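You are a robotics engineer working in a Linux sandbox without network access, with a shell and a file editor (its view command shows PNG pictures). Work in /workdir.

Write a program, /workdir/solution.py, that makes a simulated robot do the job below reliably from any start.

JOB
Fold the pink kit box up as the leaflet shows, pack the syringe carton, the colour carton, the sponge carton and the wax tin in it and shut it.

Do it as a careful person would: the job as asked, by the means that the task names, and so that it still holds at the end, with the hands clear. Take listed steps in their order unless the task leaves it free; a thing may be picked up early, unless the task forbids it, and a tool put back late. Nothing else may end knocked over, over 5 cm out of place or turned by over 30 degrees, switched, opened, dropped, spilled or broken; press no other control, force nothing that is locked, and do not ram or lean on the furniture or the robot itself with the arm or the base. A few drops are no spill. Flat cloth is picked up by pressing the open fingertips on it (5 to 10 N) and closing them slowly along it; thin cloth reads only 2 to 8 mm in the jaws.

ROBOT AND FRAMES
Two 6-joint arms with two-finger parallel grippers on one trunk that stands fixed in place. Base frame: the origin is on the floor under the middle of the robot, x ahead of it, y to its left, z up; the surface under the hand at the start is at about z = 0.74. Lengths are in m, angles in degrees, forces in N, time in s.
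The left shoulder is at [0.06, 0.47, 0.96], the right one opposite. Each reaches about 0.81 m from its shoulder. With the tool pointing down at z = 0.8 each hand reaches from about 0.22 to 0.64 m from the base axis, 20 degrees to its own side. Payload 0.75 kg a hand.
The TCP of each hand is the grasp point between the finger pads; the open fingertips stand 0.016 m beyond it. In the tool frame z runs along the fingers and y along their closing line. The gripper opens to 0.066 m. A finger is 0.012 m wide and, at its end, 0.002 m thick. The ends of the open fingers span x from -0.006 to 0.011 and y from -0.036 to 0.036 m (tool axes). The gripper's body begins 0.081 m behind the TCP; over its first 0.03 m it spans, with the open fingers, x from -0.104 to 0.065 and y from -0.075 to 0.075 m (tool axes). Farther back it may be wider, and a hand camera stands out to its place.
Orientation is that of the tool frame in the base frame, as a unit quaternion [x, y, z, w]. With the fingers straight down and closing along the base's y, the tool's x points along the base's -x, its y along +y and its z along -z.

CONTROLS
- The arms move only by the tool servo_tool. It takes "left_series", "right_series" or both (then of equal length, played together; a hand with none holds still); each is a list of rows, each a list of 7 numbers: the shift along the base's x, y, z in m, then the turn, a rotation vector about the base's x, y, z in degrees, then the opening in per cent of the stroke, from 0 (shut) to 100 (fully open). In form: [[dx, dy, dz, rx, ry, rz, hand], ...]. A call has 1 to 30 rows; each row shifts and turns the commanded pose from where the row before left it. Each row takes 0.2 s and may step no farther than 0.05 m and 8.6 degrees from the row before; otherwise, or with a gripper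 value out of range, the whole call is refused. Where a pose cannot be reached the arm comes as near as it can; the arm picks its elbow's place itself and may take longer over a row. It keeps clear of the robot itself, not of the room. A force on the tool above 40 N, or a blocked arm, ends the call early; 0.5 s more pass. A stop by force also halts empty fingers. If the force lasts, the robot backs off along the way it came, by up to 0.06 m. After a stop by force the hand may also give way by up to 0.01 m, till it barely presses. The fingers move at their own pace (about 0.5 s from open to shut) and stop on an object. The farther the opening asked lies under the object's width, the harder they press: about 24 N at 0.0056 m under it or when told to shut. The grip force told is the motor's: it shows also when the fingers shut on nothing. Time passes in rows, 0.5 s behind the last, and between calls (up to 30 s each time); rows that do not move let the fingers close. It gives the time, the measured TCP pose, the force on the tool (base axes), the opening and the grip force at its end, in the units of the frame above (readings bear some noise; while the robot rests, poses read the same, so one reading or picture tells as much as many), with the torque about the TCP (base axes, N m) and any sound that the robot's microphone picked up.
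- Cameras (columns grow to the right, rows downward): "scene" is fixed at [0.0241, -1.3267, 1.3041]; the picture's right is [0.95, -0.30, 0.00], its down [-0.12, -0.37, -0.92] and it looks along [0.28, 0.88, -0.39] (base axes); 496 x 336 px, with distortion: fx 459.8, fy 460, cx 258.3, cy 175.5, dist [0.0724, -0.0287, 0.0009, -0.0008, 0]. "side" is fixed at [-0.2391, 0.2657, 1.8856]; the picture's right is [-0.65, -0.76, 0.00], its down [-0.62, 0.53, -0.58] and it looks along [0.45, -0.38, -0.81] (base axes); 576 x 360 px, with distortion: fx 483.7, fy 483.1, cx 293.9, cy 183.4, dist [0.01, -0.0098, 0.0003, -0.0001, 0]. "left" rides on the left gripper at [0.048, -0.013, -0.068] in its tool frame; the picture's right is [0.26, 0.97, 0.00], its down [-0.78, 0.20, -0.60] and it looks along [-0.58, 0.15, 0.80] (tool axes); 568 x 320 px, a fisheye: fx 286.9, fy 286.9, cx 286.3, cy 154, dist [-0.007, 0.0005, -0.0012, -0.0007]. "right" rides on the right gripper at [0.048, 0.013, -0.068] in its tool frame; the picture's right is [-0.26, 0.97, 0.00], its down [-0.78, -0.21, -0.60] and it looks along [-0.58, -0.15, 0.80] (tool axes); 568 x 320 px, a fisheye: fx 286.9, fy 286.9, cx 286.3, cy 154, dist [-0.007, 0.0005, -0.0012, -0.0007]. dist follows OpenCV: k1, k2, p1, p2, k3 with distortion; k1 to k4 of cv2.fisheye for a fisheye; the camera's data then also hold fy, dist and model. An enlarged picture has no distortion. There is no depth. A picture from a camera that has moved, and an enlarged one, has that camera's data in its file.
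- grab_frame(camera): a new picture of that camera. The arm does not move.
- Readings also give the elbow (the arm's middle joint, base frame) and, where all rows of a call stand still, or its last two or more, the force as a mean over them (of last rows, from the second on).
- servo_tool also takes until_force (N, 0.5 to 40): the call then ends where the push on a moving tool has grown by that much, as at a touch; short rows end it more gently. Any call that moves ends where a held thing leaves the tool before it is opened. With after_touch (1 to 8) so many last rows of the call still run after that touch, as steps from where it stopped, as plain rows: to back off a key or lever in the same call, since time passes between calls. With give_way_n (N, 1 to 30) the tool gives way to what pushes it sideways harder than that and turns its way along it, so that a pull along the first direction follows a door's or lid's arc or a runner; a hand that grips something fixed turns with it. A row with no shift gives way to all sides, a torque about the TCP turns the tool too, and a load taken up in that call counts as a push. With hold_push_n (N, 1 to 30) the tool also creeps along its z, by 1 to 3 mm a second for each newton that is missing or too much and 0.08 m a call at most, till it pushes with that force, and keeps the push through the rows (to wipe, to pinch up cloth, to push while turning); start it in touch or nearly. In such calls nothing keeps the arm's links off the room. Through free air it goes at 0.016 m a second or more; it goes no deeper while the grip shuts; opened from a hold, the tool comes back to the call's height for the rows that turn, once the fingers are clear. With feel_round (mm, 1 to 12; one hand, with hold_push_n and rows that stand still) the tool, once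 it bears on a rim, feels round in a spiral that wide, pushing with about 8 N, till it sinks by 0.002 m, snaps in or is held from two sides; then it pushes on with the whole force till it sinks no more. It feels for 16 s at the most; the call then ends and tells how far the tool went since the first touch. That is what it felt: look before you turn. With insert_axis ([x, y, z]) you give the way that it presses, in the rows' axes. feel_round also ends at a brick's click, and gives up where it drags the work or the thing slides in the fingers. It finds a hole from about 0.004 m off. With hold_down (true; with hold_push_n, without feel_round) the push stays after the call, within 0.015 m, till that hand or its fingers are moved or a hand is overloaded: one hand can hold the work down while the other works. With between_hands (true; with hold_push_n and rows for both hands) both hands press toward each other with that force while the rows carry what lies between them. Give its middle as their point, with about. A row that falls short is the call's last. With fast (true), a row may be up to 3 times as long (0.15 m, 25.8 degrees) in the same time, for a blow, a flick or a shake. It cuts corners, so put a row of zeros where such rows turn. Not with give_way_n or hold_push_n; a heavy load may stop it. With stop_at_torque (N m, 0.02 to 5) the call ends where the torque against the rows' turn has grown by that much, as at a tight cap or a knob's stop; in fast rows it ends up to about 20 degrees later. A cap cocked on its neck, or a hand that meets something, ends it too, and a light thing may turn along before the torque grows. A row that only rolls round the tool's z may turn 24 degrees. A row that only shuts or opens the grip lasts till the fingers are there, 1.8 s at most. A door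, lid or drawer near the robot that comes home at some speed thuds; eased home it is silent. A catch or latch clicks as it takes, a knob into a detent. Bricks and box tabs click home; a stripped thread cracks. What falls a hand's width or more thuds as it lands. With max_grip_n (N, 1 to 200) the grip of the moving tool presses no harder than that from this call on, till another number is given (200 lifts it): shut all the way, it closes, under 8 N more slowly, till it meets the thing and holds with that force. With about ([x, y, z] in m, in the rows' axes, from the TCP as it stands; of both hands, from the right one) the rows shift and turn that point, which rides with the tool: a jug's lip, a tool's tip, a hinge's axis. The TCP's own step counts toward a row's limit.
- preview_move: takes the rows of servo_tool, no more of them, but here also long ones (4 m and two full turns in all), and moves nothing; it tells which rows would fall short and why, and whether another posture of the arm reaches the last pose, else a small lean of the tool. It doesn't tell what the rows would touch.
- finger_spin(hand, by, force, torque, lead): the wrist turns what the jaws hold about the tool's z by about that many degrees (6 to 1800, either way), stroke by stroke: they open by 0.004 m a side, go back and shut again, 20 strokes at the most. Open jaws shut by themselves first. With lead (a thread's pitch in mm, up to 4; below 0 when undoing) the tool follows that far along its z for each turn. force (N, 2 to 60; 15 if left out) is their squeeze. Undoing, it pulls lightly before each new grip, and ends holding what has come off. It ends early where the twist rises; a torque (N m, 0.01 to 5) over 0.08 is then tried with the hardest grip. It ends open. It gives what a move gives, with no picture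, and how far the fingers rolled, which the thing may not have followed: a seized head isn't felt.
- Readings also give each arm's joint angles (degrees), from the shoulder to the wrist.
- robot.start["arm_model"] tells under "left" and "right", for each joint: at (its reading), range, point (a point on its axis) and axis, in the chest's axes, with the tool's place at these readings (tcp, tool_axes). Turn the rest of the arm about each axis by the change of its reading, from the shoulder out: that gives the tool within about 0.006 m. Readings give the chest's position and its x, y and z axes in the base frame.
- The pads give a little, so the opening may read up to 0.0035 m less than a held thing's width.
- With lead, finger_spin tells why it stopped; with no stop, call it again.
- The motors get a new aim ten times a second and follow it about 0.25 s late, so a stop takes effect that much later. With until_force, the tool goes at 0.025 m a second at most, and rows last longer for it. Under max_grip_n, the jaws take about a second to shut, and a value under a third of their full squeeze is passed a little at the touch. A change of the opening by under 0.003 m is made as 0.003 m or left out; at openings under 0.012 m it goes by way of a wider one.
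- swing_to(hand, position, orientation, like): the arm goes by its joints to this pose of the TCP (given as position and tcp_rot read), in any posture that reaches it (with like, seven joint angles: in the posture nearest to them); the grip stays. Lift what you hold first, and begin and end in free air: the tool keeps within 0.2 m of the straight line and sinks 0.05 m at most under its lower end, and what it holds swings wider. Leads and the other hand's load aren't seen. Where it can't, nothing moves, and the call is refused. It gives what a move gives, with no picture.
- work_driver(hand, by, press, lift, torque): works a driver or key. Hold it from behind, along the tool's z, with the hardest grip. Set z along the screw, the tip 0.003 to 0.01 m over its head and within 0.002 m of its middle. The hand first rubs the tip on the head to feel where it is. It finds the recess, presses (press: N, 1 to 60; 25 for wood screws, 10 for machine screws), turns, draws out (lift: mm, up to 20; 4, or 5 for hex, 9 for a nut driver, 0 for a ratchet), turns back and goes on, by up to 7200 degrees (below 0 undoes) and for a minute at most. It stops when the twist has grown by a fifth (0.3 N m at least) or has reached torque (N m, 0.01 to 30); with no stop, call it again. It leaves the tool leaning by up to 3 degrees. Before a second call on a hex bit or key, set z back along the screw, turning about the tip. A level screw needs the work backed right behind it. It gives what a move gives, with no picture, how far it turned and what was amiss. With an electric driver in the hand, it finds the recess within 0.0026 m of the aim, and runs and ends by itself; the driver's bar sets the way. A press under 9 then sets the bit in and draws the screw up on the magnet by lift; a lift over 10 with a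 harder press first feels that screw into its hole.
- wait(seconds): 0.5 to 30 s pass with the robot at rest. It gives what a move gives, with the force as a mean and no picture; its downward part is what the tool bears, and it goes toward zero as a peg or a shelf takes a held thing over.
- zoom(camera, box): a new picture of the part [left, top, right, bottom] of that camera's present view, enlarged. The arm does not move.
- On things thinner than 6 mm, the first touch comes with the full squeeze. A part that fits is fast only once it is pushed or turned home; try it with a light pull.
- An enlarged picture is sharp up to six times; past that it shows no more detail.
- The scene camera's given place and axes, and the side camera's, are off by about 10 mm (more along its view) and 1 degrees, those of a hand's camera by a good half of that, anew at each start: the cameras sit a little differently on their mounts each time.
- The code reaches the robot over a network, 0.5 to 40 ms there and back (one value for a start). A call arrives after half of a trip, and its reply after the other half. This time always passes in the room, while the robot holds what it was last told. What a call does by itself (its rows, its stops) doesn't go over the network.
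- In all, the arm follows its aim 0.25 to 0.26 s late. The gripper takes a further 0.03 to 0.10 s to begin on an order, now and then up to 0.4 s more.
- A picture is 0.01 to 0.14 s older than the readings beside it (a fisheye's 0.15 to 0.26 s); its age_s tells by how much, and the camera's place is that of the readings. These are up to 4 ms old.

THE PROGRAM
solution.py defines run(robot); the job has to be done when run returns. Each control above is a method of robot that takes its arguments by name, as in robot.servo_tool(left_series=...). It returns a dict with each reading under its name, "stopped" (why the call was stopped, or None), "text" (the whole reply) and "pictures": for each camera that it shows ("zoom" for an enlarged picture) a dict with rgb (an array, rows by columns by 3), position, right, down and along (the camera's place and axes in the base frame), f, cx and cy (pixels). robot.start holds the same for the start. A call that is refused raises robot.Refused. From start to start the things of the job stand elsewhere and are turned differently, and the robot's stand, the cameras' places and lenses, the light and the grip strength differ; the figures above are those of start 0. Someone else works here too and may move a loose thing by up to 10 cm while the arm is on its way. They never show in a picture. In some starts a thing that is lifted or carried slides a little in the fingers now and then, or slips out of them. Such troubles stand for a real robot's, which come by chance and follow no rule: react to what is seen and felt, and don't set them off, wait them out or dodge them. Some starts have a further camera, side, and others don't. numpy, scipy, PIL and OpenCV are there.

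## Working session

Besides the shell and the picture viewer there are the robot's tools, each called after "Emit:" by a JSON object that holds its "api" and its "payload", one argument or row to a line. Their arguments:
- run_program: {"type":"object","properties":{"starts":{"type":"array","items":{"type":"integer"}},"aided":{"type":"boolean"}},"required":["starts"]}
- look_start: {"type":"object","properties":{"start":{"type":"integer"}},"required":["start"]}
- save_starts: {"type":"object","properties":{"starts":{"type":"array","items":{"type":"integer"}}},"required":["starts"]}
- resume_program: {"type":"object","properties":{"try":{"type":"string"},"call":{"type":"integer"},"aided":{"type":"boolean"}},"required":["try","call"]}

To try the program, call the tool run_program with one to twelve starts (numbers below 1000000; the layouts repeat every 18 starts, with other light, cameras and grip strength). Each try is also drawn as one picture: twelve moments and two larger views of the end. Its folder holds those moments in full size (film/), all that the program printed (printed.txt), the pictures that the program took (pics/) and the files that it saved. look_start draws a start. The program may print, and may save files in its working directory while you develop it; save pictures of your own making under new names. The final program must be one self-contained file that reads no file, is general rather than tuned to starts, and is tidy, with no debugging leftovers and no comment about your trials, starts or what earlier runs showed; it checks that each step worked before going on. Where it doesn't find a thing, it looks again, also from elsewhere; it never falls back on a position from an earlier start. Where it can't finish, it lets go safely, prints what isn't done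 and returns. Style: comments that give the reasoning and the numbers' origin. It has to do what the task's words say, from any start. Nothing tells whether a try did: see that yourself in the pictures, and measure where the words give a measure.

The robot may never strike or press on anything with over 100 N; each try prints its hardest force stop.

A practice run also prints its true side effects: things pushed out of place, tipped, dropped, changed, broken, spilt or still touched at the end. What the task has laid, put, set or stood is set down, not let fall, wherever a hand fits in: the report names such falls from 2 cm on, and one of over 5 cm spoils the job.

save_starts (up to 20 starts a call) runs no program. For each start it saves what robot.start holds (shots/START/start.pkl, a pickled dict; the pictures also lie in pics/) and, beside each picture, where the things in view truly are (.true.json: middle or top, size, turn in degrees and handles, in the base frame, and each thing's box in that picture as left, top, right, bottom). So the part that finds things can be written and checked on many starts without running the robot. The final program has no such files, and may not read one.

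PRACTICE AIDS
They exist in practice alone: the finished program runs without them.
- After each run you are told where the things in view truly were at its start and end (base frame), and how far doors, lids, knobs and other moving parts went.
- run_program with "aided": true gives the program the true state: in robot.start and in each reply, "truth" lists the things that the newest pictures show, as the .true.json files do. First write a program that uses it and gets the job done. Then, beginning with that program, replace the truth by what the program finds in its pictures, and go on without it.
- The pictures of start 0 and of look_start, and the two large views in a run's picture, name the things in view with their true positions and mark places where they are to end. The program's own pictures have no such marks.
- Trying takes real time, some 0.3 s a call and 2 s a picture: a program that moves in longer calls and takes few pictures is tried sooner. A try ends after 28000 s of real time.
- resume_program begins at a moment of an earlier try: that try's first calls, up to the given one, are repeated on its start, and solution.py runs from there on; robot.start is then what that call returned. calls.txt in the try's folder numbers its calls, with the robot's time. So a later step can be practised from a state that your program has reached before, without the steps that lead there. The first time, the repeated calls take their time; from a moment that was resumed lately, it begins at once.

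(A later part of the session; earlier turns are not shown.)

```bash
cd /workdir; ls; wc -l src/*.py; cat src/i_lid.py
```

```text
dev
pics
runs
shots
solution.py
src
start0
summ.py
v
   143 src/a_geometry.py
   147 src/b_blank.py
   305 src/c_vision.py
   249 src/d_things.py
   306 src/e_arm.py
   170 src/f_bench.py
   413 src/g_mover.py
   492 src/h_fold.py
   199 src/i_lid.py
    69 src/j_job.py
  2493 total
# ----------------------------------------------------------------------------- packing and shutting

def on_lid(wall, lid, along, off=CARD / 2):
    """(v, z) of a point at a distance from the lid's crease, `off` outside the middle of its card."""
    return ((76.6, CARD / 2) + 47 * unit(wall) + along * unit(wall + lid) + off * unit(wall + lid - 90)) * (-1, 1)


LID = 143.3  # from its crease to the flap's


def flap_grip(lift, flap, along=19):
    """The right hand on the flap, the lid lifted by an angle; the back wall's crease takes most."""
    at = on_lid(0.8 * lift, 0.2 * lift, LID, 0) + along * unit(lift + flap) * (-1, 1)
    return hand((0, *at), 0, min(45, lift + flap - 90), 90)


def lid_scoop(point, lean, opening=OPEN):
    """The right hand behind the lid, with its lower fingertip at (v, z)."""
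    return hand((0, *point), 0, lean, -90, -1, opening)


def straddle(total, along, over=0, opening=36, dip=46):
    """The left hand astride the flap's crease, the lid being `total` degrees from flat.

    The upper fingertip is on the lid; the lower one lies `dip` degrees under the lid's plane.
    """
    return hand((0, *on_lid(86, total - 86, along, CARD / 2 + over)), 0, dip + total - 180, 90, -1, opening)


RIM_PIN = hand((0, 74.5, 50), 0, 45, 90)        # on top of the front wall
BACK_STOP = hand((0, -84, 34), -90, 35, -90)    # both fingertips just behind the back wall
# Rows of back wall, lid, where the fingertip touches the lid, the hand's lean and its opening. The
# tip moves outward: sliding inward, it would fold the lid before the wall and crush the back ears.
# The lid's end and the flap lie between the jaws, and nearer than 110 mm they would jam there.
RAISING = ((12, 6, 121, 62, OPEN), (25, 12, 121, 65, OPEN), (45, 14, 122, 65, OPEN), (65, 15, 124, 65, OPEN),
           (80, 15, 126, 62, OPEN), (92, 16, 127, 58, OPEN))
CURLING = ((90, 30, 126, 55, OPEN), (89, 48, 120, 50, 30), (88, 62, 105, 45, 0))
HANDOVER = (87, 70, 90, 43, 0)


def lid_push(wall, lid, along, lean, opening, gap=0):
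    return lid_scoop(on_lid(wall, lid, along, CARD / 2 + gap), lean, opening)


class Packer(Folder):
    """Packs the things, and shuts the lid as the leaflet's last two steps show."""

    def pack_needs(self):
        return [(self.left, hand((*item.slot[:2], z), item.slot[2]), NO_PUSH)
                for item in self.items for z in (8, 75)]

    def lid_needs(self):
        left, right = self.left, self.right
        return [(right, M, NO_PUSH) for M in (flap_grip(0, 60), flap_grip(40, 60), lid_scoop((-300, 7), 60),
                                              lid_push(*RAISING[-1]), lid_push(*HANDOVER), BACK_STOP)] + [
            (left, RIM_PIN, -12 * Z), (left, straddle(157, 140, 40), NO_PUSH),
            (left, straddle(180, 122, 0, 55, 0), -8 * Z)]

    def inspect_box(self, items):
        """Looks into the box, and notes which of these items lie in it."""
        view = self.observe(self.left, at=(-25, 0, 10))
        for item in items:
            if not self.sight(item, [view], 2.5):
                self.find(item)
            item.packed = self.lies_packed(item)

    def watched_pose(self):
        """The box's pose as the parked right hand sees it; the left one's view is blocked by its load."""
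        box = copy.deepcopy(self.box)
        return box.pose if box.update(self.right.look()) else None

    def pack(self):
        """Sets each thing down in its slot, and sees that it lies there."""
        box, left = self.box, self.left
        for _ in range(12):
            self.ensure(self.pack_needs() + self.lid_needs())
            item = next((item for item in self.items if not item.packed), None)
            if item is None:
                return
            self.find(item)
            self.fly(self.right, hand(PARKING['right'], 0, 35, -90), OPEN)
            self.observe(left)
            before, grasp = self.watched_pose(), self.best_grasp(left, item, True)
            if self.room_at(box.pose, self.pack_needs()) < -5 or not grasp or not self.pick(left, item, *grasp):
                continue
            u, v, yaw = item.slot
            slot = box.pose @ shift(0, 0, CARD) @ planar(u, v, yaw + 90 - heading(grasp[0][:, 1]))
            if self.hold_over(slot, box.top + 12):
                now = before if before is None else self.watched_pose()
                if before is not None and (now is None or norm(untwist(inv(before) @ now)) > 7):
                    raise Trouble('the box has been moved')
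                self.bring(slot, box.top + 12)
            self.inspect_box([thing for thing in self.items if thing.packed or thing is item])
        raise Trouble('the %s is not in the box' % item.name)

    @property
    def lid_total(self):
        return self.box['back wall'] + self.box['lid']

    def observe_lid(self, arm, wall, lid, doubt):
        self.box.expect('back wall', wall, doubt)
        self.box.expect('lid', lid, doubt)
        self.observe(arm, 'lid', within=5)

    def lift_by_flap(self, lift):
        """Lifts the lid until its creases keep its end high enough for a finger to pass under."""
        box, right = self.box, self.right
        start, flap = self.lid_total, box['flap']
        self.hover(right, flap_grip(start, flap, 80), OPEN)
        right.reach(box.pose @ flap_grip(start, flap, 45), 36)
        right.reach(box.pose @ flap_grip(start, flap), within=2, step=12)
        right.grip(0, 10, rows=7)
        self.work(right, [flap_grip(a, flap) for a in np.linspace(start, lift, 6)[1:]], step=12)
        self.rig.wait(10)
        # Eased back to where the card would hold it, the lid does not spring from the fingers.
        self.work(right, [flap_grip(a, flap) for a in np.linspace(lift, lift / 2, 4)[1:]], step=12)
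        right.grip(36, rows=3)
        right.reach(box.pose @ flap_grip(lift / 2, flap, 80))
        self.observe_lid(right, 0.2 * lift, 0.05 * lift, 5)

    def raise_back(self):
        """Leaflet, step 7: the right hand stands the back wall up and curls the lid over the box."""
        box, left, right = self.box, self.left, self.right
        self.hover(left, shift(0, 0, 50) @ RIM_PIN, OPEN)
        left.reach(box.pose @ shift(0, 0, 5) @ RIM_PIN, 0, within=2)
        self.work(left, [shift(0, 0, z) @ RIM_PIN for z in (2, 0, 0, 0)], push=(0, -1, -12))
        for lift in (42, 50, 58, None):
            end, height = on_lid(box['back wall'], box['lid'], LID)
            if height > 14:
                break
            if lift is None:
                raise Trouble('the lid does not stay off the table')
            self.lift_by_flap(lift)
        rows = [row for row in RAISING + CURLING if row[0] + row[1] > self.lid_total + 5]
        right.finger = -1
        if self.lid_total < 30:
            # The upper finger has to pass over the flap, so the lower one goes in as high as it can.
            z = max(6, height - 12)
            self.hover(right, lid_scoop((-300, z + 60), 60), OPEN)
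            right.reach(box.pose @ lid_scoop((-290, z), 60), within=2)
            self.work(right, [lid_scoop((end + 3, z), 60), lid_scoop((end + 16, z + 7), 60)], step=6)
        else:
            behind = (box['back wall'], box['lid'], *(rows or CURLING[-1:])[0][2:])
            right.travel(box.pose @ lid_push(*behind, 45), box.top + 35, behind[-1])
            right.reach(box.pose @ lid_push(*behind, 8))
        for row in rows:
            if self.work(right, lid_push(*row), [row[-1]], step=10):
                raise Trouble('the lid jammed')
            if row == RAISING[-1]:
                self.rig.wait(15)  # for the back wall's crease to take its set
        self.lift_off(left, 5)
        left.reach(box.pose @ np.array([shift(0, 60, 25) @ RIM_PIN, hand((0, 140, 130), 0, 30, 90)]), 36)
        self.work(right, [lid_push(*HANDOVER)] * 3, 0, step=4)
        right.finger = 0
        box.expect('back wall', HANDOVER[0], 2.5)
        box.expect('lid', HANDOVER[1], 5)

    def tuck_flap(self):
        """Leaflet, step 8: the left hand holds the flap bent in while it lowers the lid, then lets
        it spring against the front wall. The right hand keeps the box from sliding away.
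        """
        box, left, right = self.box, self.left, self.right
        left.reach(box.pose @ straddle(self.lid_total, 150, 40), OPEN)
        box.expect('flap', box['flap'], 5)
        if not box.update(left.look()) or not 140 < self.lid_total < 168:
            raise Trouble('the lid does not stand over the box')
        total = self.lid_total
        left.finger = -1
        left.reach(box.pose @ straddle(total, 140, 25), 36)
        left.reach(box.pose @ straddle(total, 134, 6), within=1.5)
        self.work(left, straddle(total + 1, 132), push=-2 * Z, step=3)
        right.reach([shift(0, 0, 30) @ right.pose, box.pose @ shift(0, -46, 56) @ BACK_STOP])
        right.reach(box.pose @ shift(0, -14, 0) @ BACK_STOP, 50)
        right.reach(box.pose @ BACK_STOP, within=1.5)
        for angle, along, force in ((total, 122, 2), (total, 112, 4), (total, 106, 5), (163, 106, 5), (169, 106, 4)):
            self.work(left, straddle(max(angle, total), along), push=(0, -force, -2), step=3)
        # The lower finger leaves over the front wall as the jaws open and the hand comes upright.
        self.work(left, [straddle(170, 112, 0, 40, 35), straddle(171, 120, 0, 55, 15)], [40, 55], -3 * Z, step=3)
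        for angle in (175, 178, 180):
            self.work(left, straddle(angle, 122, 0, 55, 0), push=-Z, step=3)
        for _ in range(3):
            if left.miss[2] < -1:
                left.make_up(3)
        self.rig.wait(30)
        self.lift_off(left)
        right.reach(box.pose @ np.array([shift(0, -15, 0) @ BACK_STOP, shift(0, -50, 70) @ BACK_STOP]))
        self.park(right)
        box.expect('flap', 87, 3)
        self.observe_lid(left, 87, 90, 6)

    def shut_lid(self):
        if self.lid_total < 175:
            self.ensure(self.lid_needs())
            self.raise_back()
            self.tuck_flap()
        if self.lid_total < 175:
            raise Trouble('the lid stands open by %.0f degrees' % (180 - self.lid_total))
```

```bash
cd /workdir; cat src/j_job.py; cat src/f_bench.py; cat dev/b.sh; cat dev/sub.py
```

```text
# ----------------------------------------------------------------------------------------- the job

class Job(Packer):
    """The steps in their order, each tried again from a fresh look if it fails."""

    def clear_the_table(self):
        """Chooses where the box is to be folded, and takes the things out of its way."""
        # Of the places with room enough, it takes the nearest to the middle of the arms' common reach.
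        self.site = self.best_place(self.ear_needs() + self.front_needs(), planar(375, -50, 0))
        self.make_way(WORK_AREA, between(self.box.pose, self.site, 5))

    def steps(self):
        """(step, what it achieves, the creases that it may leave anywhere if it fails)."""
        front = ('front wall', 'inner wall')
        return [(self.survey, 'finding the box and the things', ()),
                (self.clear_the_table, 'making room for the box', ()),
                (self.fold_sides, 'folding the sides up', ('near side', 'far side')),
                (self.fold_ears, 'turning the ears in', [name for name in NAMES if 'ear' in name.split()]),
                (self.raise_front, 'raising the front wall', front),
                (self.roll_front, 'locking the front wall', front),
                (self.fold_wings, 'folding the wings and the flap', ('near wing', 'far wing', 'flap')),
                (self.pack, 'packing the things', ()),
                (self.shut_lid, 'shutting the lid', ('back wall', 'lid', 'flap'))]

    def withdraw(self):
        """Puts a held thing back, and takes the hands off the box: last the one that holds it down."""
        if self.carried:
            with suppress(Trouble):
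                self.bring(self.carried[-1], self.box.top + 12)
        for arm in sorted(self.rig.arms, key=lambda arm: arm.load[2], reverse=True):
            if apply(arm.pose, TIP)[2] < self.box.top + 25 or arm.load.any():
                with suppress(Trouble):
                    self.release(arm)
                    arm.reach(arm.pose @ shift(0, 0, -45), step=12)
            with suppress(Trouble):
                self.park(arm)
        self.carried = None

    def take_stock(self, creases):
        """Measures the box anew, these creases from scratch."""
        self.box.doubt = np.maximum(self.box.doubt, 3.5)
        for name in creases:
            self.box.expect(name, self.box[name], 25)
        arm = self.left if 'front wall' in creases or self.box.pose[1, 3] > 0 else self.right
        for name in creases or ['base']:
            self.observe(arm, name, within=5)
        self.park(arm)

    def attempt(self, step, creases):
        """Tells whether the step was done within four tries."""
        for tried in range(4):
            try:
                if tried and self.table:
                    self.take_stock(creases)
                step()
                return True
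            except Exception as failure:  # a fit to a picture that shows nothing can fail numerically, too
                print('%s: %s' % (step.__name__.replace('_', ' '), failure))
                self.withdraw()
        return False


def run(robot):
    job = Job(robot)
    steps = job.steps()
    while steps and job.attempt(steps[0][0], steps[0][2]):
        del steps[0]
    job.withdraw()
    print('Not done: %s.' % ', '.join(what for _, what, _ in steps) if steps else 'The box is packed and shut.')
# ----------------------------------------------------------------------------- looking and finding

PARKING = {'left': np.array([290, 340, 230]), 'right': np.array([290, -400, 230])}


class Bench:
    """The scene as it is known, and the ways of looking at it."""

    def __init__(self, robot):
        self.rig = Rig(robot)
        self.left, self.right = self.rig.arms
        self.box, self.items = Box(), kit_items()
        self.calibration, self.table, self.views = None, None, []

    def other(self, arm):
        return self.right if arm is self.left else self.left

    def fly(self, arm, M, opening=None, within=None):
        """Takes a hand to a pose in the world, over the box and the things."""
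        arm.travel(arm.within_reach(M), max(self.box.top, 20) + 35, opening, within)

    def park(self, arm):
        """Takes an arm to its own side, out of the other's way."""
        if norm(apply(arm.pose, TIP) - PARKING[arm.side]) > 30:
            self.fly(arm, hand(PARKING[arm.side]), OPEN)

    def look_round(self):
        """Pictures of the whole table; leaning toward the robot, a camera sees the far side."""
        views = []
        for arm in self.rig.arms:
            self.park(arm)
        for arm, places in ((self.left, (330, 110)), (self.right, (-380, -160))):
            for y, lean in zip(np.repeat(places, 2), (-25, 18, 18, -25)):
                self.fly(arm, hand((300, y, 260), 0, lean), OPEN)
                views.append(arm.look())
            self.park(arm)
        return views

    def survey(self):
        """Finds the flat blank, calibrates the arms on it, and maps what else is on the table."""
        for arm in self.rig.arms:
            arm.travel(hand(PARKING[arm.side] + 30 * Z), 260, OPEN)
        self.views = self.look_round()
        self.calibration = Calibration(self.rig, self.views)
        # The search covers all of the table on which the 480 mm long blank is within reach.
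        self.box.pose = search_box(self.views, self.box.angles, planar(400, -150, 0), 320, 60)
        self.calibration.begin(self.box.pose)
        for view in sorted(self.views, key=self._blank_in_view, reverse=True)[:4]:
            self.calibrate_by(view)
        if not self.calibration.sightings:
            raise Trouble('the flat box was not found')
        for arm in (self.right, self.left):
            if self.calibrate(arm) < 2:
                raise Trouble('the %s camera did not make out the flat box' % arm.side)
            arm.balance = white_balance([v for v in self.views if v.arm is arm], self.box)
            self.park(arm)
        self.rig.leaflet = Leaflet(self.views)
        for item in self.items:
            if not self.sight(item, self.views, 2.5):
                self.find(item)
        self.table = TableMap(self.views, self.box, self.items)

    def _blank_in_view(self, view):
        return (~view.colours_at(apply(self.box.pose, RIM_POINT)[None])[1]).sum()

    def calibrate_by(self, view):
        """Adds a picture to the calibration if it shows the box well."""
        box, sigma = self.box, np.r_[25, 25, 15, 4, 4, 4, np.clip(self.box.doubt, 0.3, 2)]
        fit = Fit(view, box.pose, box.angles, sigma)
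        if fit.share < 0.75:
            fit = max(fit, Fit(view, search_box([view], box.angles, box.pose, 80, 15), box.angles, sigma),
                      key=lambda f: f.found.sum())
        # The first fit's search was drawn to its guess; this one starts from the answer.
        fit = Fit(view, fit.pose, box.angles, np.minimum(sigma, [4] * 3 + [1] * 3 + [2] * len(NAMES)))
        if fit.share < 0.65 or fit.found.sum() < 80:
            return False
        self.calibration.add(view, fit)
        box.pose = self.calibration.solve()
        return True

    def calibrate(self, arm):
        """Looks at the box's near end with the hand turned and leant in ways as it will be at work."""
        s, good = (1 if arm is self.left else -1), 0
        for u, v, distance, yaw, lean, toward in (
                (0, 100, 270, 0, 0, 0), (60, 90, 220, -90, 15, 90), (-60, 100, 200, 0, 40, 90),
                (0, 120, 210, 90, 25, 45), (60, 60, 230, -45, 30, 180), (-80, 110, 190, 0, 25, 20),
                (0, 90, 330, -60, 35, 100), (0, 110, 280, 30, 45, 110), (0, 130, 340, 0, 30, 120),
                (0, 150, 380, -90, 30, 90), (0, 150, 400, -45, 45, 130)):
            v += 50 * (arm is self.right)
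            M = self.box.pose @ looking_at((u, s * v, 0), distance, s * yaw, lean, s * toward)
            # The leaflet stands behind the blank and leans away from it.
            tip = apply(M, TIP)
            if arm.room(M) > 0 and tip[0] < self.box.pose[0, 3] + 60 and apply(inv(self.box.pose), tip)[0] < 60:
                arm.travel(M, 120, OPEN)
                self.views.append(arm.look())
                good += self.calibrate_by(self.views[-1])
            if good == 6:
                break
        return good

    def viewpoints(self, arm, target, distance):
        """Poses from which an arm can look at a point, the plainest first and each unlike the last."""
        home = heading(SHOULDER[arm.side] - target)
        options = grid([0, 60], [0, 45, -45, 90, -90], [0, 15, 30, 45], [home, 180, 0]).reshape(-1, 4)
        options = options[np.argsort(abs(options[:, :3]) @ (0.4, 0.3, 1), kind='stable')]
        poses = np.array([looking_at(target, distance + more, *turns) for more, *turns in options])
        others = apply(self.other(arm).pose, HULL)
        apart = norm(apply(poses[:, None], HULL)[:, :, None] - others, axis=-1).min((1, 2))
        eyes = []
        for M in poses[(arm.room(poses) > 0) & (apart > 90) & (apply(poses, TIP)[:, 2] > self.box.top + 30)]:
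            eye = apply(M, arm.mount[:3, 3])
            if all(norm(eye - before) > 90 for before in eyes):
                eyes.append(eye)
                yield M

    def observe(self, arm, *names, at=None, within=2.5):
        """Looks at the box until it is made out and the named creases are measured; returns the view."""
        box, wanted = self.box, [INDEX[name] for name in names]
        if at is None:
            at = np.mean([box.points(n, CORNERS[INDEX[n]]).mean(0) for n in names or ['base']], 0) * (0.8, 0.9, 1)
        seen = False
        for _, M in zip(range(4), self.viewpoints(arm, apply(box.pose, at), 260)):
            self.fly(arm, M, OPEN)
            view = arm.look()
            seen |= box.update(view)
            if seen and (box.doubt[wanted] < within).all():
                break
        if not seen or (box.doubt[wanted] > 2.5 * within).any():
            raise Trouble('the %s camera did not make out the %s' % (arm.side, ' and '.join(names) or 'box'))
        return view

    def sight(self, item, views, worst, stances=None):
        """Takes the item's pose from its best sighting in some pictures, if one is good enough."""
        found, stances = [], stances or item.stances
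        for misfit, M in (sighting for view in views for sighting in item.sightings(view, self.box, stances)):
            # Off the bare table, a patch of its colour is more likely to be something else.
            misfit += 2 * (self.table is not None and self.table.room(M[:3, 3]) == 0)
            if misfit < worst and 150 < M[0, 3] < 760 and -600 < M[1, 3] < 420:
                found.append((misfit + (0 if item.pose is None else 0.004 * norm(M[:2, 3] - item.pose[:2, 3])), M))
        if self.box.locked.any() and stances[0] is item.stances[0]:
            # Things in the box score 0.6 to 0.9, and under 0.2 if they are not there.
            found += [(-score, M) for score, M in (item.match_in(view, self.box) for view in views) if score > 0.4]
        if found:
            item.pose = min(found, key=lambda f: f[0])[1]
        return bool(found)

    def find(self, item, arm=None):
        """Looks for an item where it was last seen, and failing that all over the table."""
        for attempt in range(3):
            if item.pose is not None:
                looker = arm or (self.left if item.pose[1, 3] > -100 else self.right)
                self.park(self.other(looker))
                for _ in range(2):
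                    # Glare, or a like colour behind it, spoils its outline from some sides only.
                    views = []
                    for _, M in zip(range(3 + 2 * attempt), self.viewpoints(looker, item.pose[:3, 3], 300)):
                        self.fly(looker, M, OPEN)
                        views.append(looker.look())
                        if len(item.stances) == 1 and self.sight(item, views[-1:], 2.5 + attempt):
                            return
                    # A partial sighting only tells where to look next.
                    if not self.sight(item, views, 9):
                        break
                    if len(item.stances) > 1 and self.sight(item, views, 3.5 + attempt,
                                                            [item.likeliest_stance(views, self.box)]):
                        return
            self.sight(item, self.look_round(), 9)
        raise Trouble('the %s was not found' % item.name)


#!/bin/bash
# b.sh [extra files or python lines] -> solution.py with the harness
cd /workdir; cat src/[a-y]*.py dev/wrap.py > dev/lib.py; cp dev/lib.py solution.py
for a in "$@"; do if [ -f "dev/$a" ]; then cat "dev/$a" >> solution.py; else echo "$a" >> solution.py; fi; done
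python3 -c "import ast;ast.parse(open('solution.py').read())"
cat src/[a-y]*.py | python3 -c "
import ast,sys,collections,builtins
t=ast.parse(sys.stdin.read());n=[]
for s in t.body:
    if isinstance(s,(ast.FunctionDef,ast.ClassDef)):n.append(s.name)
    elif isinstance(s,ast.Assign):n+=[x.id for g in s.targets for x in ast.walk(g) if isinstance(x,ast.Name) and isinstance(x.ctx,ast.Store)]
    elif isinstance(s,(ast.Import,ast.ImportFrom)):n+=[a.asname or a.name for a in s.names]
d=[k for k,c in collections.Counter(n).items() if c>1]
if d:print('DUPLICATE',d)
st={x.id for x in ast.walk(t) if isinstance(x,ast.Name) and not isinstance(x.ctx,ast.Load)}|{x.arg for x in ast.walk(t) if isinstance(x,ast.arg)}|{x.name for x in ast.walk(t) if isinstance(x,(ast.FunctionDef,ast.ExceptHandler))}
u={x.id for x in ast.walk(t) if isinstance(x,ast.Name)}-st-set(n)-set(dir(builtins))
if u:print('UNDEFINED',u)
"
def sub(f,a,b):
    import glob
    p=glob.glob('/workdir/src/'+f+'*')[0];s=open(p).read();assert s.count(a)==1,(f,a[:60],s.count(a));open(p,'w').write(s.replace(a,b))
def between(f,a,b,new):
    "replace from the start of a up to (not including) b"
    import glob
    p=glob.glob('/workdir/src/'+f+'*')[0];s=open(p).read();assert s.count(a)==1,(f,a[:60],s.count(a));i=s.index(a);j=s.index(b,i+1) if b else len(s);open(p,'w').write(s[:i]+new+s[j:])
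```

```bash
cd /workdir; cat src/d_things.py
```

```text
# ------------------------------------------------------------------- the other things on the table

class Item:
    """One of the four things to pack, told from the others by its colour and its size."""

    def __init__(self, name, size, hue, saturation, slot, grips):
        self.name, self.size, self.hue, self.saturation = name, np.array(size, float), hue, saturation
        self.slot, self.grips = slot, grips
        self.round = size[0] == size[1]
        self.pose = None  # of the middle of its underside, x along its length
        self.packed = False
        self.fallen = False  # it slipped from the fingers, and has not been set down since
        corners = self.outline()
        self.stances = [np.r_[corners, corners + self.size[2] * Z]]  # its corners in each way that it may lie
        self.rim = corners if self.round else np.concatenate(np.linspace(corners, np.roll(corners, 1, 0), 5)[1:])

    def fell(self, point):
        """Notes that it has slipped from the fingers over a point: it may have landed on any side."""
        self.pose, self.fallen = planar(*point[:2], 0), True
        centred = self.stances[0] - self.size[2] / 2 * Z
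        self.stances[1:] = [centred[:, order] + self.size[order[2]] / 2 * Z
                            for order in ([0, 2, 1], [1, 2, 0]) if self.size[order[2]] < 80]

    @property
    def standing(self):
        """Whether it stands on an edge after a fall; its pose is then raised as much as its top."""
        return self.pose[2, 3] > 8

    def outline(self, size=None):
        """Its corners on the table, in its own frame."""
        a, b, _ = (self.size if size is None else size) / 2
        if a == b:
            return np.c_[a * unit(np.arange(0, 360, 15)), np.zeros(24)]
        return np.array([(a, b, 0), (-a, b, 0), (-a, -b, 0), (a, -b, 0)])

    def _own_colour(self, rgb):
        """Which pixels have its colour; also their saturation and brightness."""
        hue, saturation, value = cv2.split(cv2.cvtColor(rgb / 255, cv2.COLOR_RGB2HSV))
        own = (abs(wrap(hue - self.hue[0])) < self.hue[1]) & (saturation > self.saturation[0]) & (value > 0.14)
        return own, saturation, value

    def match_in(self, view, box):
        """How well (0 to 1) its top is seen between the box's walls, and at what pose.

        The shaded floor in there is deep red, which spoils outlines. So this goes by the white
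        label within its 4 mm border of colour; the tin is green all over.
        """
        plan = grid(np.arange(-100, 101), np.arange(-85, 86), [CARD + self.size[2]])[:, :, 0]
        colours, hidden = view.colours_at(apply(box.pose, plan))
        own, saturation, _ = self._own_colour(colours * view.arm.balance)
        own, plain = np.float32(own & ~hidden), np.float32((saturation < 0.3) & ~hidden)
        reach, best = np.ceil(norm(self.size[:2]) / 2), (0, None)
        around = grid(*[np.arange(-reach, reach + 1)] * 2, [0])[:, :, 0]

        def share(image, part):
            return cv2.filter2D(image, -1, np.float32(part / part.sum()), borderType=cv2.BORDER_CONSTANT)

        for yaw in range(0, 1 if self.round else 180, 3):
            P = abs(apply(planar(0, 0, -yaw), around)[..., :2])
            depth = self.size[0] / 2 - norm(P, axis=-1) if self.round else (self.size[:2] / 2 - P).min(-1)
            score = share(own, (0 < depth) & (depth < 4)) * share(np.maximum(plain, own * self.round), depth > 5)
            k = np.unravel_index(score.argmax(), score.shape)
            best = max(best, (score[k], box.pose @ planar(*plan[k][:2], yaw)), key=lambda found: found[0])
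        return best

    def likeliest_stance(self, views, box):
        """On which side it has landed, by pictures from several sides.

        One outline may deceive, but with a wrong height each picture puts it in another place.
        """
        def doubt(stance):
            found = [(misfit, *M[:2, 3]) for view in views for misfit, M in self.sightings(view, box, [stance])
                     if norm(M[:2, 3] - self.pose[:2, 3]) < 40]
            return np.mean(found, 0)[0] + 0.5 * norm(np.std(found, 0)[1:]) if found else np.inf

        flat_in_box = box.locked.any() and any(self.match_in(view, box)[0] > 0.6 for view in views)
        return self.stances[0] if flat_in_box else min(self.stances, key=doubt)

    def sightings(self, view, box, stances):
        """(misfit in mm, pose) for each patch of its colour, were it the item lying on the table."""
        own, saturation, value = self._own_colour(view.smooth * view.arm.balance)
        mask = np.uint8(own & ~view.blind)
        _, specks, sizes, _ = cv2.connectedComponentsWithStats(mask)
        rows, columns = np.nonzero(mask & (sizes[specks, cv2.CC_STAT_AREA] > 12))
        eye, rays = view.pose[:3, 3], view.rays(np.c_[columns, rows])
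        ground = eye + rays * -eye[2] / np.minimum(rays[:, 2:], -0.01)
        card = panel_frames(box.angles)
        on_card = np.isfinite(first_hit(card, *(apply(inv(box.pose), P) for P in (eye, ground))))
        keep = (rays[:, 2] < -0.35) & (saturation[rows, columns] > np.take(self.saturation, on_card))
        # Deep in the box's corners the card is as red as the colour carton, but under half as bright.
        keep &= ~on_card | (value[rows, columns] > 0.5 * np.percentile(np.r_[0, value[rows, columns][keep]], 80))
        rows, columns, ground = rows[keep], columns[keep], ground[keep, :2]
        # A white label covers most of the top, so coloured parts within 44 mm are joined up.
        cells = tuple(np.clip((ground - eye[:2]) / 4 + 300, 0, 599).astype(int).T)
        plan = np.zeros((600, 600), np.uint8)
        plan[cells] = 1
        patches = cv2.connectedComponents(cv2.dilate(plan, np.ones((11, 11))))[1][cells]
        beside_robot = cv2.dilate(np.uint8(view.blind), np.ones((5, 5)))[rows, columns] > 0
        speck, found = specks[rows, columns], []
        for k in np.flatnonzero(np.bincount(patches) > 60):
            # Other specks may be bits of its border, or shadows and floor of a like hue next to it.
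            area = np.bincount(speck[patches == k])
            large = np.flatnonzero(area > 0.25 * area.max())
            choices = {tuple(np.flatnonzero(area)), tuple(large), *((one,) for one in large[area[large] > 60])}
            parts = [(patches == k) & np.isin(speck, choice) for choice in choices]
            found.append(min((self._fit(ground[part], beside_robot[part], eye, box, stance)
                              for part in parts for stance in stances), key=lambda sighting: sighting[0]))
        return found

    def _fit(self, ground, beside_robot, eye, box, corners):
        """Misfit and pose for the points on the table that a patch hides from the lens.

        They must reach as far in each direction as those that the item's corners would hide,
        unless the fingers or a wall are in the way there.
        """
        ways = unit(np.arange(0, 360, 10))
        shadow = ground @ ways.T
        extent, outermost = shadow.max(0), shadow.argmax(0)
        beyond = np.c_[ground[outermost] + 6 * ways, np.zeros(len(ways))]
        hits = first_hit(panel_frames(box.angles), *(apply(inv(box.pose), P) for P in (eye, beyond)))
        whole = ~beside_robot[outermost] & ~(hits < 1 - 25 / eye[2])

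        def misfit(x):
            P = apply(planar(*x[:3]), corners)
            hidden = eye[:2] + (P - eye)[:, :2] * eye[2] / (eye[2] - P[:, 2:])
            over = extent - (hidden @ ways.T).max(0) - x[3]
            return np.r_[np.where(whole | (over > 0), over, 0), 3 * x[3]]

        guess = min(([*shadow.mean(0)[[0, 9]], yaw, 0] for yaw in range(0, 180, 15)), key=lambda x: misfit(x).std())
        best, rise = least_squares(misfit, guess, max_nfev=20), corners[:, 2].max() - self.size[2]
        # What is hidden counts against a sighting, and so does a stance on an edge, which is rare.
        return (np.sqrt((best.fun ** 2).mean()) + 8 * (1 - whole.mean()) + 0.7 * (rise > 1),
                shift(0, 0, rise) @ planar(*best.x[:3]))


def kit_items():
    """Sizes as measured on pictures. A slot is (u, v, the hand's yaw) in the box; the slots leave
    6 mm or more round each thing, and room for the fingers in this order. Grips are the headings of
    the closing line in the thing's own frame that fit the jaws, the one used for packing first.
    """
    return [Item('syringe carton', (125, 30, 19), (222, 17), (0.36, 0.36), (0, -49, 0), (90,)),
            Item('colour carton', (72, 42, 19), (354, 10), (0.45, 0.68), (0, 20, -90), (90,)),
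            Item('sponge carton', (56, 40, 19), (45, 12), (0.28, 0.35), (50, 10, 0), (0, 90)),
            Item('wax tin', (48, 48, 19), (163, 17), (0.22, 0.22), (-51, 12, 0), (90, 0, 45, 135))]


def white_balance(views, box):
    """Gains that take a camera's colour cast away: the card is then (1, 0.70, 0.80) in hue."""
    card = [np.array([[1, 0.7, 0.8]])]
    blank = apply(box.pose, grid(np.arange(-80, 81, 8), np.arange(-250, 151, 8), [CARD])[:, :, 0])
    for view in views:
        colours, hidden = view.colours_at(blank)
        card.append(colours[~hidden] / (colours[~hidden, :1] + 1))
    return np.float32(card[0][0] / np.median(np.concatenate(card), 0))


class Leaflet:
    """The leaning sheet behind the blank, found by triangulating its print."""

    SIZE = (420, 306)  # width, and height along the sheet, measured on pictures

    def __init__(self, views):
        P = self._raised_points(views)
        rng, best = np.random.default_rng(0), np.zeros(len(P), bool)
        for _ in range(400 if len(P) > 3 else 0):
            a, b, c = P[rng.choice(len(P), 3, replace=False)]
            n = np.cross(b - a, c - a)
            n *= -np.sign(n[0]) / (norm(n) + 1e-9)
            on = abs((P - a) @ n) < 3
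            if n[0] < -0.5 and 0.1 < n[2] < 0.8 and on.sum() > best.sum():
                best = on
        if best.sum() < 25:
            raise Trouble('the leaflet was not found')
        P = P[best]
        n = np.linalg.svd(P - P.mean(0), full_matrices=False)[2][2]
        n *= -np.sign(n[0])
        along = np.cross(n, Z) / norm(n[:2])
        up = np.cross(along, n)
        foot = P.mean(0) - up * P[:, 2].mean() / up[2]
        ends = np.sort((P - foot) @ along)[[2, -3]]
        # The print, matched between pictures, comes within 40 mm of the sheet's left end, or within
        # 80 mm if there is little of it. The right end is mostly out of sight.
        left = max(ends[1] + 40, ends[0] + self.SIZE[0] - 80)
        right = min(ends[0] - 40, ends[1] - self.SIZE[0])
        self.half = (left - right) / 2
        self.pose = frame(np.c_[along, up, n], foot + along * (left + right) / 2)

    @staticmethod
    def _raised_points(views):
        sift, matcher, features, points = cv2.SIFT_create(), cv2.BFMatcher(), [], [np.zeros((0, 3))]
        for view in views:
            keys, looks = sift.detectAndCompute(cv2.cvtColor(view.rgb, cv2.COLOR_RGB2GRAY), np.uint8(~view.blind))
            if len(keys) > 10:
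                features.append((view.pose[:3, 3], view.rays(np.array([k.pt for k in keys])), looks))
        for (a, rays_a, looks_a), (b, rays_b, looks_b) in itertools.combinations(features, 2):
            pairs = [(m.queryIdx, m.trainIdx) for m, second in matcher.knnMatch(looks_a, looks_b, 2)
                     if m.distance < 0.8 * second.distance]
            i, j = np.array(pairs, int).reshape(-1, 2).T
            n = np.cross(rays_a[i], rays_b[j])
            spread = norm(n, axis=1) + 1e-9
            P = a + rays_a[i] * ((np.cross(b - a, rays_b[j]) * n).sum(1) / spread ** 2)[:, None]
            meet = (abs(n @ (b - a)) / spread < 3) & (spread > 0.15)
            points.append(P[meet & (P > (350, -750, 25)).all(1) & (P < (950, 250, 400)).all(1)])
        return np.concatenate(points)

    def distance(self, P):
        """How far points are from the sheet and the stand behind it."""
        x, y, z = np.moveaxis(apply(inv(self.pose), P), -1, 0)
        beyond = np.stack([abs(x) - self.half, y - self.SIZE[1], z], -1)
        return norm(np.maximum(beyond, 0), axis=-1) + np.minimum(beyond.max(-1), 0)


class TableMap:
    """Where the table top is bare, in cells of 4 mm."""

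    CELLS = grid(np.arange(120, 760, 4), np.arange(-700, 520, 4), [0])[:, :, 0].astype(float)

    def __init__(self, views, box, items):
        covered = panel_at(apply(inv(box.pose), self.CELLS)) >= 0
        ring = (cv2.dilate(np.uint8(covered), np.ones((13, 13))) > cv2.dilate(np.uint8(covered), np.ones((5, 5))))
        votes = np.zeros(covered.shape)
        for arm in {view.arm for view in views}:
            seen = []
            for view in (v for v in views if v.arm is arm):
                colours, hidden = view.colours_at(self.CELLS)
                sight = view.pose[:3, 3] - self.CELLS
                steep = sight[..., 2] / norm(sight, axis=-1)
                total = colours.sum(-1, keepdims=True) + 1
                weight = ~hidden * (steep > 0.4) * steep ** 2
                seen.append((np.concatenate([colours / total, np.log(total)], -1), weight))
            # Each camera has a colour cast of its own; the table's colour is that round the blank.
            samples = np.concatenate([colours[ring & (weight > 0)] for colours, weight in seen])
            for colours, weight in seen if len(samples) else ():
                off = abs(colours - np.median(samples, 0))
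                votes += weight * np.where((off[..., :3].max(-1) < 0.028) & (off[..., 3] < 0.8), 1, -1)
        # The blank and the four things will not stay; under and right beside them is table.
        bare = np.uint8((votes > 0) | (cv2.dilate(np.uint8(covered), np.ones((5, 5))) > 0))
        for item in items:
            corners = apply(item.pose, item.outline(item.size + 40))
            cv2.fillPoly(bare, [np.round((corners - self.CELLS[0, 0])[:, 1::-1] / 4).astype(np.int32)], 1)
        bare = cv2.medianBlur(bare, 5)
        self.spare = 4 * cv2.distanceTransform(bare, cv2.DIST_L2, 3)

    def room(self, P):
        """How far points are from the nearest place that is not bare table."""
        i = np.clip(np.round((P - self.CELLS[0, 0])[..., :2] / 4), 0, np.array(self.spare.shape) - 1).astype(int)
        return self.spare[i[..., 0], i[..., 1]]
```

```bash
cd /workdir; grep -n "class Box" -A75 src/c_vision.py
```

```text
222:class Box:
223-    """What is known of the box: its pose on the table and its creases' angles, with their doubts."""
224-
225-    def __init__(self):
226-        self.pose = None
227-        self.angles = np.zeros(len(NAMES))
228-        self.doubt = np.full(len(NAMES), 0.3)
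229-        self.locked = np.zeros(len(NAMES), bool)
230-
231-    def __getitem__(self, name):
232-        return self.angles[INDEX[name]]
233-
234-    def expect(self, name, angle, doubt):
235-        """Notes the angle that a move should have left at a crease."""
236-        self.angles[INDEX[name]], self.doubt[INDEX[name]] = angle, doubt
237-
238-    def lock_front(self):
239-        """With the tabs in their slots, the front holds itself, its ears and the sides square."""
240-        self.locked = CARRIES[INDEX['front wall']] | [n.endswith(('side', 'front ear')) for n in NAMES]
241-        self.angles[self.locked] = 90
242-
243-    def points(self, name, P):
244-        """Where points of the flat blank's panel are now, in the box frame."""
245-        return apply(panel_frames(self.angles)[INDEX[name]], P)
246-
247-    @property
248-    def corners(self):
249-        """All corners of all panels as they stand, in the box frame."""
250-        return np.concatenate([apply(M, P) for M, P in zip(panel_frames(self.angles), CORNERS)])
251-
252-    @property
253-    def top(self):
254-        return self.corners[:, 2].max() + CARD
255-
256-    def clearance(self, P):
257-        """How far points in the world are from the card that stands up; flat card is no obstacle."""
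258-        rim, P = apply(panel_frames(self.angles)[RIM_PANEL], RIM_POINT), apply(inv(self.pose), P)
259-        raised = np.r_[rim[rim[:, 2] > 7, :2], [(1e4, 0)]]
260-        return np.maximum(cKDTree(raised).query(P[..., :2])[0] - CARD, P[..., 2] - self.top)
261-
262-    def update(self, view):
263-        """Corrects the pose and the angles by a picture. Tells whether the box was made out."""
264-        angles, doubt = self.angles.copy(), np.where(self.locked, 0, np.hypot(self.doubt, 0.3))
265-        loose = doubt > 4
266-        buried = self.locked & ['ear' in name for name in NAMES]
267-        skip = CARRIES[loose].any(0) | buried
268-        # The box may have slid; the height and tilts only take up the camera's small errors.
269-        sigma = np.r_[8, 8, 0.7, 0.25, 0.25, 2.5, np.clip(doubt, 0.3 + 0.02 * abs(angles) * ~self.locked, 4)]
270-        fit = Fit(view, self.pose, angles, sigma, skip)
271-        if fit.share < 0.7:
272-            again = Fit(view, search_box([view], angles, self.pose, 120, 30), angles, sigma, skip)
273-            if again.share > fit.share + 0.1:
274-                fit = again
275-        searched, vague = self.locked.copy(), np.zeros(len(NAMES))
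276-        for _ in range(2):
277-            # A panel whose edges are not where they should be is looked for as well.
278-            lost = (CARRIES @ fit.expected > 9) & (CARRIES @ (fit.found - 0.25 * fit.expected) < 0) & ~searched
279-            doubt[lost], sigma[6:][lost] = 16, 4
280-            angles, unknown = fit.angles.copy(), (loose | lost) & ~searched
281-            if not unknown.any():
282-                break
283-            for i in np.flatnonzero(unknown):
284-                unknown[i], searched[i] = False, True
285-                turns = np.arange(-3 * doubt[i], 3 * doubt[i] + 1, 2)
286-                scores = scan_crease(view, fit.pose, angles, i, self.angles[i] + turns,
287-                                     CARRIES[unknown].any(0) | buried)
288-                scores -= (turns / doubt[i]) ** 2
289-                angles[i] = self.angles[i] + turns[scores.argmax()]
290-                # Seen square on, a panel looks the same over a wide range; a clear peak is 12 wide.
291-                if not (CARRIES[i] & unknown).any():
292-                    vague[i] = max(0, np.ptp(turns[scores > scores.max() - 10]) - 12) / 2
293-            fit = Fit(view, fit.pose, angles, np.r_[2, 2, sigma[2:5], 0.7, sigma[6:]], buried)
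294-        if fit.share < 0.55:
295-            return False
296-        self.pose = planar(*fit.pose[:2, 3], heading(fit.pose[:, 0]))
297-        # The points of an edge share their errors, so a fit is three times less sure than it seems.
```

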